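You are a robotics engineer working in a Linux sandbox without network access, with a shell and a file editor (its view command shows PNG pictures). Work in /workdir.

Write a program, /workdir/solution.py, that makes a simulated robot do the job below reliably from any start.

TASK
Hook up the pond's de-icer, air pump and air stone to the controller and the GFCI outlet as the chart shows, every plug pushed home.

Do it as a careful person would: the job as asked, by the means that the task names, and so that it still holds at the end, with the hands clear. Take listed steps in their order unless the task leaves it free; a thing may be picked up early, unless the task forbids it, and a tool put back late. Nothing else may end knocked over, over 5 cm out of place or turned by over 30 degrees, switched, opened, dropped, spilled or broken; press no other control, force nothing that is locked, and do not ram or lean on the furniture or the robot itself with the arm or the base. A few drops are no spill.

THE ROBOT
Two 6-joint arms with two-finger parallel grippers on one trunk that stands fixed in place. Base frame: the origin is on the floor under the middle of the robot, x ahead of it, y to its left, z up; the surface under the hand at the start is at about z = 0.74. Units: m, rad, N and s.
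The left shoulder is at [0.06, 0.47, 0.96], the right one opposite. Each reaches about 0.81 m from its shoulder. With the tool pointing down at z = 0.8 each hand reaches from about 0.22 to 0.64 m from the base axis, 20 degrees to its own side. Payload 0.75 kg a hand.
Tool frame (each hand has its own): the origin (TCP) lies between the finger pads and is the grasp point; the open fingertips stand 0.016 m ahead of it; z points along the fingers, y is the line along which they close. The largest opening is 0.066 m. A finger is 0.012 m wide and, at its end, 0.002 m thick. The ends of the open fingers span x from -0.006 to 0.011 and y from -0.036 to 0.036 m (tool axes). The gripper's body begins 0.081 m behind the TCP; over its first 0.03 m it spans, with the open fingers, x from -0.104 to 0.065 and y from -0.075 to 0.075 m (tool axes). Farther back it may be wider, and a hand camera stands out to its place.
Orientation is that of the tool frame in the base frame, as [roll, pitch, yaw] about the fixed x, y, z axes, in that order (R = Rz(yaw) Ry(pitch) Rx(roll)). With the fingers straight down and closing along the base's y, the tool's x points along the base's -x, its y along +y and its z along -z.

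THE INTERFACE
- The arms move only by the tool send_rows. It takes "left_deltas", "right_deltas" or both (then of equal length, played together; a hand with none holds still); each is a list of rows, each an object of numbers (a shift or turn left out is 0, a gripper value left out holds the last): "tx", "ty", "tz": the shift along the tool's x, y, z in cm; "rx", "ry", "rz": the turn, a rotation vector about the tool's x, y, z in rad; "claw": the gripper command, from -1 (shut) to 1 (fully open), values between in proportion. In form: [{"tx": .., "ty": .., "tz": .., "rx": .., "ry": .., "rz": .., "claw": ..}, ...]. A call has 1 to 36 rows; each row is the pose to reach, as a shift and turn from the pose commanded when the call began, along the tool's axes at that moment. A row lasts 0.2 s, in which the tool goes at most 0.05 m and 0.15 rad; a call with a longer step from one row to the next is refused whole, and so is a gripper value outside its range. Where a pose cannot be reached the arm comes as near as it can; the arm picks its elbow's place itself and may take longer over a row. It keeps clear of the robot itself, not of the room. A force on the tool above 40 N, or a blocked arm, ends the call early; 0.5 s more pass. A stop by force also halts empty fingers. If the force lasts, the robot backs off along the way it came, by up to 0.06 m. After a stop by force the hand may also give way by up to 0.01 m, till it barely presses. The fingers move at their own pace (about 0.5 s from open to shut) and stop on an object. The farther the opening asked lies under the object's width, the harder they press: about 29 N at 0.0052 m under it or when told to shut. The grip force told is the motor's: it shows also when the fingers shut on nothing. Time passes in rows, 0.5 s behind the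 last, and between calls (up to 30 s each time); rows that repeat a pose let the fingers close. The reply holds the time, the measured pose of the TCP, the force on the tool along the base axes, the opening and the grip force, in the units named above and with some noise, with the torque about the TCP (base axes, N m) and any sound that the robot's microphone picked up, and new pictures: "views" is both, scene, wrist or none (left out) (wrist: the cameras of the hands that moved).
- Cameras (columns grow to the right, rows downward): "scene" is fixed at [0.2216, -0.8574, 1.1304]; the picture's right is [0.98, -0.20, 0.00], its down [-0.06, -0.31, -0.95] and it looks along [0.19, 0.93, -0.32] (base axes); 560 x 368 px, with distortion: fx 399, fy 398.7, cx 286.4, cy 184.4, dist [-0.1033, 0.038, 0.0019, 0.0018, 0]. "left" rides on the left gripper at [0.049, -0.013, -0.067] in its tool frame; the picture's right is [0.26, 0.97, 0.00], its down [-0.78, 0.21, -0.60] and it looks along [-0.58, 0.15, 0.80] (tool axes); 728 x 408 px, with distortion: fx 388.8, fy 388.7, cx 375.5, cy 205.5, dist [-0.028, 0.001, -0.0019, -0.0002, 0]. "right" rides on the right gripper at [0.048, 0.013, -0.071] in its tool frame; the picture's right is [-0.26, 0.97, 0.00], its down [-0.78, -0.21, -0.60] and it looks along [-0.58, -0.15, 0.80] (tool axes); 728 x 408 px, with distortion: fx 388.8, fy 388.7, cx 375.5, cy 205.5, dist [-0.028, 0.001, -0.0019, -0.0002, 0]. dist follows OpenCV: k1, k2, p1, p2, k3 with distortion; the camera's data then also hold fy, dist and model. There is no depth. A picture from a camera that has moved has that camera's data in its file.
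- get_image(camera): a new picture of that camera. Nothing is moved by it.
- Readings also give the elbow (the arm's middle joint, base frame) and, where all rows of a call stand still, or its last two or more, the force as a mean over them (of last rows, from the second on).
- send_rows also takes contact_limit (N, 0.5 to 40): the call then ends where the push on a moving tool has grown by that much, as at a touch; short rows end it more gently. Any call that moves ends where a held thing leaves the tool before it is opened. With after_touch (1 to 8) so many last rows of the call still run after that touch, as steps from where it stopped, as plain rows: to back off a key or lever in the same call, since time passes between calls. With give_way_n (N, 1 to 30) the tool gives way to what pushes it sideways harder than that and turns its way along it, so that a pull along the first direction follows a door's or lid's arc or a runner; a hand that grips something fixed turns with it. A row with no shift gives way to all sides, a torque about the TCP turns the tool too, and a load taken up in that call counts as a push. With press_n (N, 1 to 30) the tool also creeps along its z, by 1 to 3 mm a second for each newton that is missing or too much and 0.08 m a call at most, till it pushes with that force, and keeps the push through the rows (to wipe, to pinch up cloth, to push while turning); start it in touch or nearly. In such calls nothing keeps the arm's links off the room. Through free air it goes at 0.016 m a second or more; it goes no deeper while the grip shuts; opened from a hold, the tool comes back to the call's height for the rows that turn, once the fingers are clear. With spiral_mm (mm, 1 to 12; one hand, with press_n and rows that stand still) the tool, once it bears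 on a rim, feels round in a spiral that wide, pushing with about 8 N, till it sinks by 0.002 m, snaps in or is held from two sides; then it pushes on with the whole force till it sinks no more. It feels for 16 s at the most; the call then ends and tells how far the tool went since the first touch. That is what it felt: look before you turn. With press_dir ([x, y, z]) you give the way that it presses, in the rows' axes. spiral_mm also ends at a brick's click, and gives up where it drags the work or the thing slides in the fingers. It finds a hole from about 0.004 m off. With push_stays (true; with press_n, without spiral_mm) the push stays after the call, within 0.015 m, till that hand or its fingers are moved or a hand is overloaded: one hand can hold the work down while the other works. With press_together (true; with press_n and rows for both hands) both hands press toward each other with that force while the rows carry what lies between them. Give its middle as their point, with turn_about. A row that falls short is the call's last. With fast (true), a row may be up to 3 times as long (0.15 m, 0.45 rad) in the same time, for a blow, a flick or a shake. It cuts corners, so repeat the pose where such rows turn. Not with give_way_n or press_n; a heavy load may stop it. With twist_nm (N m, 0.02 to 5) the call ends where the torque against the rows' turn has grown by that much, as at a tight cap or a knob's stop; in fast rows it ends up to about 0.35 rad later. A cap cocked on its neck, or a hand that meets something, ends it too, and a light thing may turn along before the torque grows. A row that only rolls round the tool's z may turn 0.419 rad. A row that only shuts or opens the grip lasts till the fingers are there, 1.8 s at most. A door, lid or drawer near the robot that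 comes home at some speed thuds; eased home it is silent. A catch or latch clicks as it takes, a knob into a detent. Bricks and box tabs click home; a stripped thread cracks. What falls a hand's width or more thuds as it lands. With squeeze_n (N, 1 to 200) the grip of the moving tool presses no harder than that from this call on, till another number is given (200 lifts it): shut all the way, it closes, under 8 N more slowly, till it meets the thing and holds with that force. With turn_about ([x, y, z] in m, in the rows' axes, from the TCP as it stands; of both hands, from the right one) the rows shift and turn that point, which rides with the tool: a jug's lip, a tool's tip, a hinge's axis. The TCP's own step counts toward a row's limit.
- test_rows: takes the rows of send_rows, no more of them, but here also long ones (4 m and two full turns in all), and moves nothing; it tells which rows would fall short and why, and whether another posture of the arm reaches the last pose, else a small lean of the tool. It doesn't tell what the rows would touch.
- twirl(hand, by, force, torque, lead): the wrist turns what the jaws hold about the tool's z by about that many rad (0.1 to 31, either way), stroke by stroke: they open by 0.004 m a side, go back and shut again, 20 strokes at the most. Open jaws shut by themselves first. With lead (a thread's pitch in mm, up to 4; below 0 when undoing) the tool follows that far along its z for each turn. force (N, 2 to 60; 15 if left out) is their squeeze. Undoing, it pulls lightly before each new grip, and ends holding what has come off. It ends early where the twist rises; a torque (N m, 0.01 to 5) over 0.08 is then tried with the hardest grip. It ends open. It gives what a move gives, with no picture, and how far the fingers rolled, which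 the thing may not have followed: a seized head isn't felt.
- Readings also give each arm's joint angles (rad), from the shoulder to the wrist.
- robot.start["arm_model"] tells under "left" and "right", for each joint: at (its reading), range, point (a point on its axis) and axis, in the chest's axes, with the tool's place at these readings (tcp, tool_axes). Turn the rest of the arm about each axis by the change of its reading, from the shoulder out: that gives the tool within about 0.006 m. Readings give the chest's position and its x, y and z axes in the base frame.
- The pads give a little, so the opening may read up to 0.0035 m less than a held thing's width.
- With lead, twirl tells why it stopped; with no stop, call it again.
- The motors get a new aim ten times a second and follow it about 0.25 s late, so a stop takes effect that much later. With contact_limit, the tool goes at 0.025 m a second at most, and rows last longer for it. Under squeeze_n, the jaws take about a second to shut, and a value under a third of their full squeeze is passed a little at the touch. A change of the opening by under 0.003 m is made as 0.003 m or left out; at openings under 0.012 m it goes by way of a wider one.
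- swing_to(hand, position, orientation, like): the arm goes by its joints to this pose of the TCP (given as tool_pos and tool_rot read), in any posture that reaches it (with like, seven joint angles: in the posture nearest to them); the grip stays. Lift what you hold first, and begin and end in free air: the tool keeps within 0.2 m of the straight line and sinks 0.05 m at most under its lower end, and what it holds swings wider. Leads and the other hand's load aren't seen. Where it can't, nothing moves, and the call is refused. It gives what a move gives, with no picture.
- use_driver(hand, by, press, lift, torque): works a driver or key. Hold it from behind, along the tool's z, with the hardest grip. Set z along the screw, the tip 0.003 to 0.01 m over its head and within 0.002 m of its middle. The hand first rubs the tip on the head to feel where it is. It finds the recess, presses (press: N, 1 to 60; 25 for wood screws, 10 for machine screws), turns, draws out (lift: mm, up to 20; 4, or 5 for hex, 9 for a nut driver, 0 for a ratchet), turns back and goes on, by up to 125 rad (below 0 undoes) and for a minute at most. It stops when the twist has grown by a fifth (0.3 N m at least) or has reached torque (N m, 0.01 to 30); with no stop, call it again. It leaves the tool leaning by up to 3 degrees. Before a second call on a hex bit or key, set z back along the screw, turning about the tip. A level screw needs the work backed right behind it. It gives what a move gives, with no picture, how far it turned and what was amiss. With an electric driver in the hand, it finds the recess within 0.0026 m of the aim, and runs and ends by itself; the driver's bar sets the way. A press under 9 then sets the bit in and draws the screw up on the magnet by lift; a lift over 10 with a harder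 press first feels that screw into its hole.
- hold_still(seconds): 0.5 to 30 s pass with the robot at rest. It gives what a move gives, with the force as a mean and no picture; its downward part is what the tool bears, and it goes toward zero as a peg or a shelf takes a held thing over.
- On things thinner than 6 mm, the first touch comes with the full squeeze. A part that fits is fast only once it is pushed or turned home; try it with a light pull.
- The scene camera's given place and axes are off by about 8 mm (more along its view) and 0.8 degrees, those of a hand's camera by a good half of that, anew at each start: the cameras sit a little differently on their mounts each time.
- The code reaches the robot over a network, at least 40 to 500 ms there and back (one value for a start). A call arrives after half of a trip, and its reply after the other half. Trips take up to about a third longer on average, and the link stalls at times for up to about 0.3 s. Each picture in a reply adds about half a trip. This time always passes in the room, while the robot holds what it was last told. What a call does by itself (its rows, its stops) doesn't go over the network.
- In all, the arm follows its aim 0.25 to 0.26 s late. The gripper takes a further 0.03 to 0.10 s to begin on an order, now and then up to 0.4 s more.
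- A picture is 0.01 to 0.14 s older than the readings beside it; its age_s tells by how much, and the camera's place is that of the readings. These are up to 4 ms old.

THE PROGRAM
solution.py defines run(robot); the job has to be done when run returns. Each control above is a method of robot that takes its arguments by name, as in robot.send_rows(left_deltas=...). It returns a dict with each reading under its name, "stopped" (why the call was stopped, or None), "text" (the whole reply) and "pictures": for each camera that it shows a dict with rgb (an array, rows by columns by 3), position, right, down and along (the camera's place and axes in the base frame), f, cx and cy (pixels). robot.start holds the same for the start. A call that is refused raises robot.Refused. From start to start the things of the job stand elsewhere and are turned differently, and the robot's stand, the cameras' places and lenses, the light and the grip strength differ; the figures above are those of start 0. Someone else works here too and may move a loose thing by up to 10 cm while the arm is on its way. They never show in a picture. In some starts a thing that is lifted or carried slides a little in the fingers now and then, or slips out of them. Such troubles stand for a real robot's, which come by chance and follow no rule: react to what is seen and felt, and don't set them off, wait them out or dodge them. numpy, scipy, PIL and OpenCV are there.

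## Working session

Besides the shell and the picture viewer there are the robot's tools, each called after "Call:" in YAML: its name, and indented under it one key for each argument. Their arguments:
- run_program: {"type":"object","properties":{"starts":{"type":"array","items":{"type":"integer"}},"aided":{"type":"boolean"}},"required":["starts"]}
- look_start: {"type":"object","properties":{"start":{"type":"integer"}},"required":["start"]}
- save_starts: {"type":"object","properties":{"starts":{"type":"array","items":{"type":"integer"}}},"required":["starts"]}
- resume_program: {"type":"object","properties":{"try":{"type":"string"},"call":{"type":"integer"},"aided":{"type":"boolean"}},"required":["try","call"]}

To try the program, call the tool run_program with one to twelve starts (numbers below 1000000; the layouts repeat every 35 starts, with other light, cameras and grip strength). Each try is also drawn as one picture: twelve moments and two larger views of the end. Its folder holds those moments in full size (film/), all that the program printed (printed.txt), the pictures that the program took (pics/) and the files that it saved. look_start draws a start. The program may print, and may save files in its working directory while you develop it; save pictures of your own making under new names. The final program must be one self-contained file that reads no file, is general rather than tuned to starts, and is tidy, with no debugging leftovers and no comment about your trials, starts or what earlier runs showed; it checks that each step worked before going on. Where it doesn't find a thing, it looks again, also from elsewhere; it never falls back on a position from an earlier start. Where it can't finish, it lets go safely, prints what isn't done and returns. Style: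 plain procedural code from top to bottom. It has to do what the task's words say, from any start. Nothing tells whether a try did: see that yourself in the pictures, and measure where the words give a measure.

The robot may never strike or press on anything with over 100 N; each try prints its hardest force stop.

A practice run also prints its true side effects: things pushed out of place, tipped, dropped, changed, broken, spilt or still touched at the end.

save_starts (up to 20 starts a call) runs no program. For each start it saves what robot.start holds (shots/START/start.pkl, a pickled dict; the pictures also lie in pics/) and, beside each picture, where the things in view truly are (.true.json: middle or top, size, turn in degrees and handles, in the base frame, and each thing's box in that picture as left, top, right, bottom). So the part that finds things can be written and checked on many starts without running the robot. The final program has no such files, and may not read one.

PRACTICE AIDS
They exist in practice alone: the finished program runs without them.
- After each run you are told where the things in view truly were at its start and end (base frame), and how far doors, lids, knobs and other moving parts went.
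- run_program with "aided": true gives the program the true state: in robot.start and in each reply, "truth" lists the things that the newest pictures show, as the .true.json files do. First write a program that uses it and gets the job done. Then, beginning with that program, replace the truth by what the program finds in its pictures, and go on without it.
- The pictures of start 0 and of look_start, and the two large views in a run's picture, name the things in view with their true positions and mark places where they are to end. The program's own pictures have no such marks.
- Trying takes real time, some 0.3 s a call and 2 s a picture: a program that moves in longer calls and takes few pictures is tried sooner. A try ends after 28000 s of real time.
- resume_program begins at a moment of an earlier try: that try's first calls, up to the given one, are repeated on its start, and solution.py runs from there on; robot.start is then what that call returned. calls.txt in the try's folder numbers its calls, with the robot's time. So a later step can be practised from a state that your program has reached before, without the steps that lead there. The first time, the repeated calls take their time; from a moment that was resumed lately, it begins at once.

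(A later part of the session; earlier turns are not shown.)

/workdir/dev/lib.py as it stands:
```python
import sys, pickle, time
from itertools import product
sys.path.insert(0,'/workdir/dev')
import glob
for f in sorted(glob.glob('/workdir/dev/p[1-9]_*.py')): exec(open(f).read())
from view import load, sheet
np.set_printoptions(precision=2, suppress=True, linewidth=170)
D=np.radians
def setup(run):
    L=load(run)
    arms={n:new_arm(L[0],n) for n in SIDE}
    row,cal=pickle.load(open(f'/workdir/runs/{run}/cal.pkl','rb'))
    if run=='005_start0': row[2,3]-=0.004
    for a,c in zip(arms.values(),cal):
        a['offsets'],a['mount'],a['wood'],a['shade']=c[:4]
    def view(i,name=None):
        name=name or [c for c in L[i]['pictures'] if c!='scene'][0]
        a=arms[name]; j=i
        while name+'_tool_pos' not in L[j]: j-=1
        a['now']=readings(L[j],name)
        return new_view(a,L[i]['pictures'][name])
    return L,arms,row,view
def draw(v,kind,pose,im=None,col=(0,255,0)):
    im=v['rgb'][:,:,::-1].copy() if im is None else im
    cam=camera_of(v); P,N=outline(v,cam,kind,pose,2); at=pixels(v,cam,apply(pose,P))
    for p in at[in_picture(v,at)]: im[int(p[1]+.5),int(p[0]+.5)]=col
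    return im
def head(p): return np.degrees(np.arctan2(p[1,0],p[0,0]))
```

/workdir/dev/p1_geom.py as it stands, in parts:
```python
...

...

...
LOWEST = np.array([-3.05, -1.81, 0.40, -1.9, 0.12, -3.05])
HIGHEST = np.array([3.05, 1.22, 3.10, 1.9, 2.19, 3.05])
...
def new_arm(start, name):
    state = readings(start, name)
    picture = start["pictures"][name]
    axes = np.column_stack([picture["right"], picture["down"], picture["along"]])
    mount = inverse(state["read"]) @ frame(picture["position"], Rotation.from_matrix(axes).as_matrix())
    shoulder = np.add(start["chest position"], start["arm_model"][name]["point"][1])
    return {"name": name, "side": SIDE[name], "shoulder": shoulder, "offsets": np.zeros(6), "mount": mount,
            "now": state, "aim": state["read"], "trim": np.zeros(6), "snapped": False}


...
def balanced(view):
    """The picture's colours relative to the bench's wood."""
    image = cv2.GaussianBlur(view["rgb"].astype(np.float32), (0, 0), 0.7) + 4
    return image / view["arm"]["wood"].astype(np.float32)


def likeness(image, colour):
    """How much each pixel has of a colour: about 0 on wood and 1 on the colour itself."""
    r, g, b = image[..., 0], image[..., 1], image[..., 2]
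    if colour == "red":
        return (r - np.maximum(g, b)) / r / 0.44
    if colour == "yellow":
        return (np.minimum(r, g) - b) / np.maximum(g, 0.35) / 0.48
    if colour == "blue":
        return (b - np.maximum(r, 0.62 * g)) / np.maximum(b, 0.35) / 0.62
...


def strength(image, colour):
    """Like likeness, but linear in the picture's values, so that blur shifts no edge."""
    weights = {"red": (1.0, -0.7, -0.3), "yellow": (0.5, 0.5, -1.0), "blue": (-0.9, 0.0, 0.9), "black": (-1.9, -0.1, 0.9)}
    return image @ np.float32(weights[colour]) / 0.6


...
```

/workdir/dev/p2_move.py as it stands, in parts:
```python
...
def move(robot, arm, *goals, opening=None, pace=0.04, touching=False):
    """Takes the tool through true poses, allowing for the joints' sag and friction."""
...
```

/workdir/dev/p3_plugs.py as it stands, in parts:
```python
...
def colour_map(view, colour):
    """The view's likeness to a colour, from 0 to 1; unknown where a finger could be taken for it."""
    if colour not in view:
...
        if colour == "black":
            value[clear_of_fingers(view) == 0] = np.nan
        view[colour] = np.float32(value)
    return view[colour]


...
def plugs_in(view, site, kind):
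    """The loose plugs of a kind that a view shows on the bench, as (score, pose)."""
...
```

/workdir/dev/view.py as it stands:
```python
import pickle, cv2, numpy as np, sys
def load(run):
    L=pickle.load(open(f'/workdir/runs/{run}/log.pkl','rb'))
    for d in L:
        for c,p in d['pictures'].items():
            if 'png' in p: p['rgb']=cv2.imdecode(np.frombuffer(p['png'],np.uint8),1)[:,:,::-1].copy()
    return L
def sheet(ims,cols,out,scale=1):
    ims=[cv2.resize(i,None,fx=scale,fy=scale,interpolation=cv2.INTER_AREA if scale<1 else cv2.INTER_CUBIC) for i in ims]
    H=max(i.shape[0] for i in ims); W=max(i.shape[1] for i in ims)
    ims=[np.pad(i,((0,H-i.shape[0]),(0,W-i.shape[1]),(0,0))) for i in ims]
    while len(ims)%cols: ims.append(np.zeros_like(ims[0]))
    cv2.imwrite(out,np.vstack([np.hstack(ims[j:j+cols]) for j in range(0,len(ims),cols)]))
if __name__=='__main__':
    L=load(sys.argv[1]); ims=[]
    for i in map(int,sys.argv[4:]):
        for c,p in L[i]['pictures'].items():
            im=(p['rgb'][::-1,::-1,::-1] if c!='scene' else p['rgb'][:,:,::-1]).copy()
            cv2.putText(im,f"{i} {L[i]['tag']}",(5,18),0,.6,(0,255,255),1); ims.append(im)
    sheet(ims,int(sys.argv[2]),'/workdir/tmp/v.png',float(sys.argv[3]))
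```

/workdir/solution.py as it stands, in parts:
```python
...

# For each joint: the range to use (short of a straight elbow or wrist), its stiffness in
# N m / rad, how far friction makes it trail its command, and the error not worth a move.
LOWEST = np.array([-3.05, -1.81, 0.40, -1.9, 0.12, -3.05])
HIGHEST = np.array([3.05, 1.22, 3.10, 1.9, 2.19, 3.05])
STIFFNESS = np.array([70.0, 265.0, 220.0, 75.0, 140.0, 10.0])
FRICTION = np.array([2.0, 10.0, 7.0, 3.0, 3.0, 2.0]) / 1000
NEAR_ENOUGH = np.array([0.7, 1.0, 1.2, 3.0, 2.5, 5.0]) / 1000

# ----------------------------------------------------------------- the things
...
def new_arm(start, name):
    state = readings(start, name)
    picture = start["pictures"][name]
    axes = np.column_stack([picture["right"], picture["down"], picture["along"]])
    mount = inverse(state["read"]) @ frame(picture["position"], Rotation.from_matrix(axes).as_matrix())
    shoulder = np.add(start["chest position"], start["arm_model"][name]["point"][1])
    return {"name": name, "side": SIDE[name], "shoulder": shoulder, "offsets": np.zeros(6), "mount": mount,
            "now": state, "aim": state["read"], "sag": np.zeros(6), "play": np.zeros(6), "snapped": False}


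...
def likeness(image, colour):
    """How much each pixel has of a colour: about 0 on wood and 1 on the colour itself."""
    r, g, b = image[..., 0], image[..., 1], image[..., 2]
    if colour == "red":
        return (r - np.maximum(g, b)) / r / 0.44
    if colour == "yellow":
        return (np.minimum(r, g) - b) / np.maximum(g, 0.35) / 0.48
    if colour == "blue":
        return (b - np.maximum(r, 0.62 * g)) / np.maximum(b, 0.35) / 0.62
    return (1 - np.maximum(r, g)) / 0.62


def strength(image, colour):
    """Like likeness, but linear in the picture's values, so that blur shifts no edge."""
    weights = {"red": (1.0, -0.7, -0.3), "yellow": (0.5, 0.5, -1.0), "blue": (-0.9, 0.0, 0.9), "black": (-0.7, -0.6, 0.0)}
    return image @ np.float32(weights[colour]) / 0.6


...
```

View /workdir/tmp/v.png

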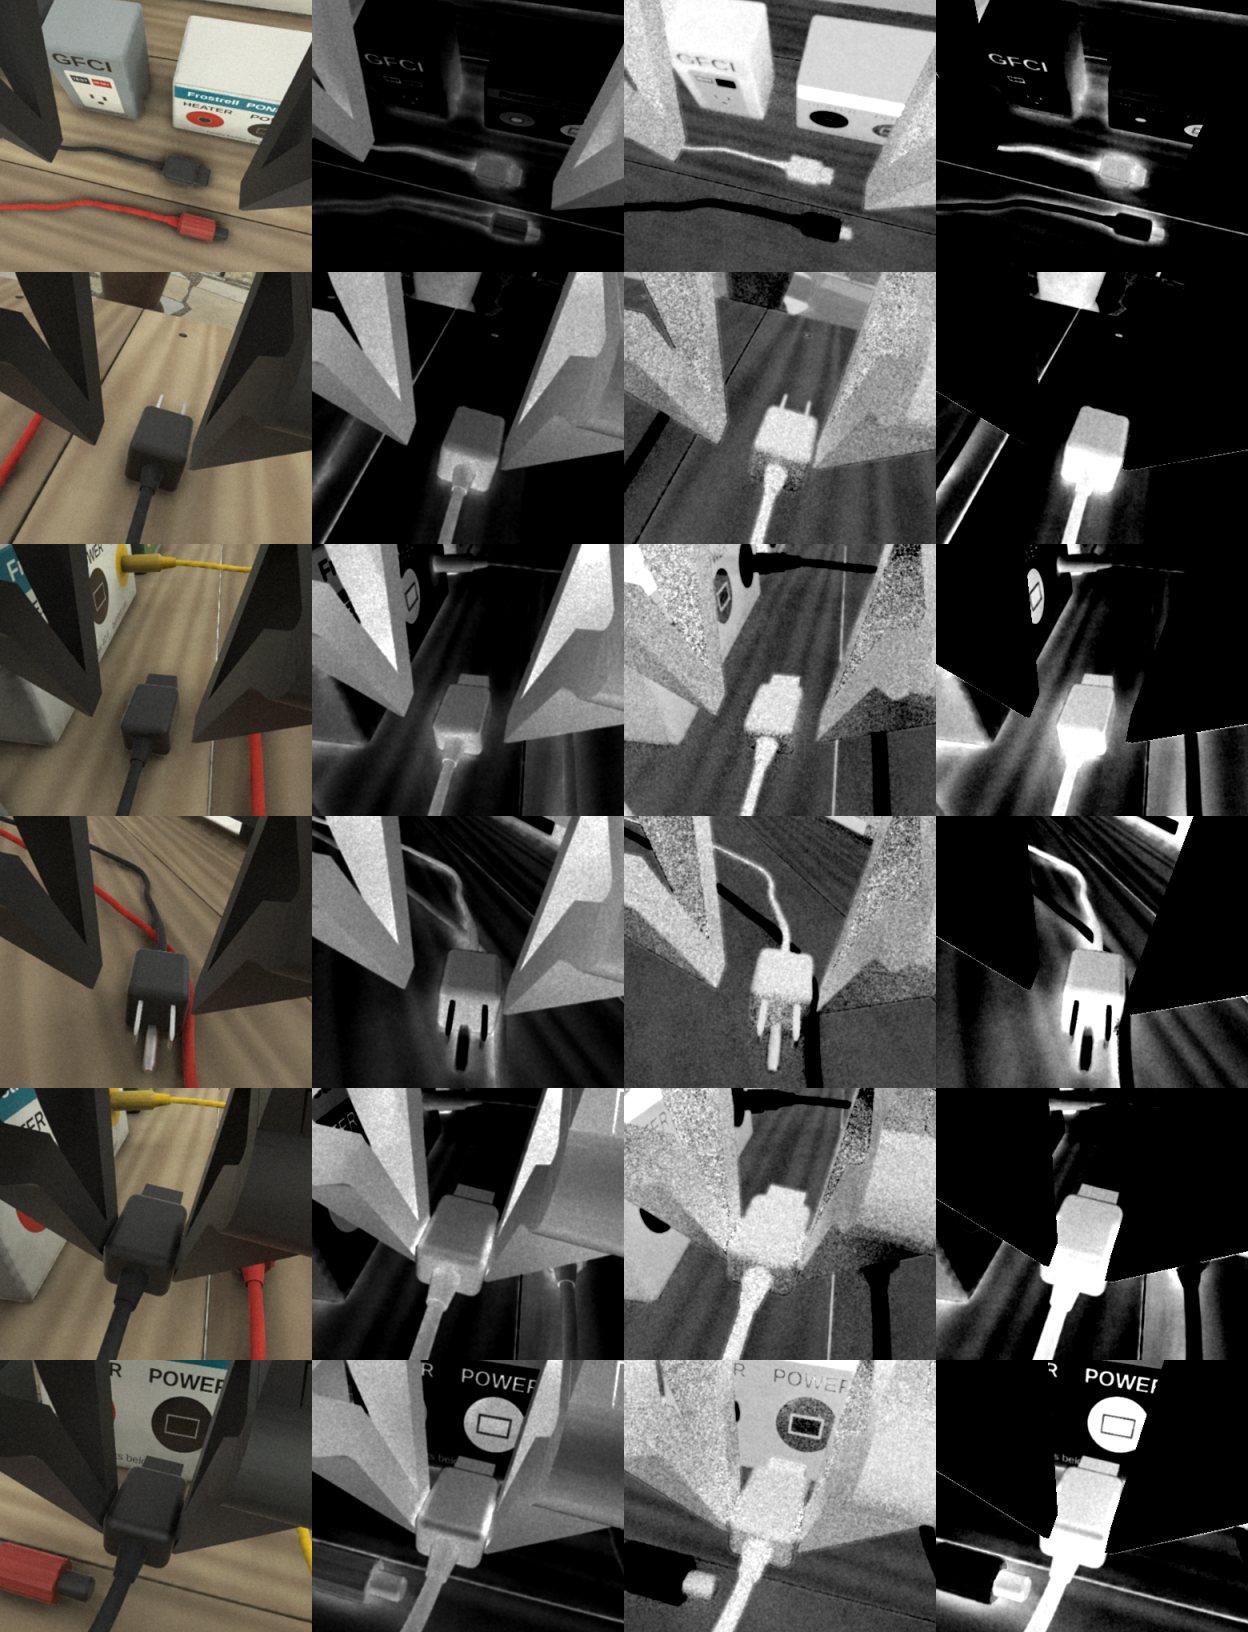

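```bash
cd /workdir && python3 - <<'EOF'
import re
def sub(path, old, new):
    s=open(path).read()
    assert s.count(old)==1, (path, old[:60], s.count(old))
    open(path,'w').write(s.replace(old,new))
P1='dev/p1_geom.py'
sub(P1,'''# For each joint: the range to use (short of a straight elbow or wrist), its stiffness in
# N m / rad, how far friction makes it trail its command, and the error not worth a move.
''','''# The front of the robot's own base, and how far its top lies under the shoulders.
BASE_FRONT, BASE_BELOW = 0.172, 0.12

# For each joint: the range to use (short of a straight elbow or wrist) and its stiffness in N m / rad.
''')
sub(P1,'''FRICTION = np.array([2.0, 10.0, 7.0, 3.0, 3.0, 2.0]) / 1000
NEAR_ENOUGH = np.array([0.7, 1.0, 1.2, 3.0, 2.5, 5.0]) / 1000
''','')
sub(P1,'''"sag": np.zeros(6), "play": np.zeros(6), "snapped": False}''','''"trim": np.zeros(6), "snapped": False}''')
sub(P1,'''    return (1 - np.maximum(r, g)) / 0.62
''','''    dark, grey = -np.log((r + g + b) / 3), np.log(b / r)
    grey = np.minimum(np.minimum(grey, 0.3), 1.5 - 2 * grey)
    return 0.65 * (dark - 0.3) + 2 * grey * np.clip((dark - 0.15) / 0.4, 0, 1)
''')
sub(P1,'"black": (-0.7, -0.6, 0.0)}','"black": (-1.9, -0.1, 0.9)}')
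P3='dev/p3_plugs.py'
sub(P3,'''        image = balanced(view)
        value = np.clip(likeness(image, colour), 0, 1)
        if colour == "black":
            value *= np.clip(1.6 - 1.6 * np.maximum(likeness(image, "red"), likeness(image, "blue") - 0.3), 0, 1)
''','''        value = np.clip(likeness(balanced(view), colour), 0, 1)
        if colour == "black":
''')
EOF
cat > dev/t_black.py <<'EOF'
import sys; sys.path.insert(0,'/workdir/dev')
from lib import *
ims=[]
L,arms,row,view=setup('009_start0')
site={'arms':list(arms.values()),'row':row,'plugged':set(),'loose':{}}
for i in [4,6,8,89,94,96,108,309,320,91,110,311,119]:
    while not L[i]['pictures']: i+=1
    v=view(i)
    p=np.uint8(np.nan_to_num(colour_map(v,'black'),nan=0.3)*255)
    im=cv2.cvtColor(p,cv2.COLOR_GRAY2BGR)
    out=[]
    for kind,col in (('mains',(0,255,0)),('appliance',(0,0,255))):
        F=plugs_in(v,site,kind)
        out.append(kind[:3]+' '+' '.join(f'{s:.2f}@{p[0,3]*1e3:.0f},{p[1,3]*1e3:.0f},h{head(p):.0f}' for s,p in F[:3]))
        for s,p in F:
            if s>0.75: draw(v,kind,p,im,col)
    print(i,' | '.join(out))
    ims.append(im[::-1,::-1].copy())
sheet(ims[1:],3,'/workdir/tmp/v.png',0.7)
EOF
OMP_NUM_THREADS=1 python3 dev/t_black.py
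```

```text
4 mai 0.98@482,482,h88 0.98@482,482,h88 0.12@420,532,h68 | app 0.62@487,472,h76 0.47@489,483,h74 0.09@414,537,h-157
6 mai 0.99@480,483,h90 0.99@480,483,h90 0.20@449,169,h93 | app 0.61@484,486,h-108 0.61@484,486,h-109 0.22@456,161,h91
8 mai 1.00@481,484,h89 1.00@481,484,h89 0.65@462,117,h-95 | app 1.00@467,119,h-92 1.00@467,119,h-92 0.79@481,483,h84
89 mai 0.59@483,483,h-97 0.59@483,484,h-97 0.54@465,117,h-93 | app 0.96@468,118,h-91 0.96@468,118,h-91 0.95@483,483,h87
94 mai 0.82@482,482,h87 0.82@482,482,h87 0.12@419,531,h42 | app 0.57@482,481,h92 0.53@484,482,h82 0.10@435,528,h133
96 mai 0.97@482,480,h86 0.97@482,480,h86 | app 0.56@484,480,h83 0.56@484,480,h83
108 mai 0.42@462,120,h-98 0.40@464,110,h-62 0.17@403,69,h-6 | app 0.99@466,119,h-92 0.99@466,119,h-92 0.11@415,68,h173
309 mai 0.62@366,282,h62 | app 0.51@372,279,h-117 0.08@406,456,h54
320 mai 0.66@365,282,h62 | app 0.49@371,280,h-118
91 mai 0.99@481,483,h88 0.99@481,483,h88 0.52@308,525,h9 | app 0.58@479,482,h95 0.56@630,544,h-159 0.53@625,543,h15
110 mai 0.47@361,96,h-16 0.45@464,118,h-113 0.43@357,94,h75 | app 0.92@467,118,h-92 0.92@467,118,h-92 0.44@361,97,h164
311 mai 0.89@365,280,h63 0.86@366,281,h63 0.49@237,305,h-38 | app 0.57@364,273,h60 0.57@233,310,h-21 0.57@364,272,h61
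119 mai 0.54@504,-46,h88 0.46@502,206,h-84 0.45@501,217,h-83 | app 0.56@503,-49,h104 0.46@499,213,h102 0.46@413,68,h-19
```

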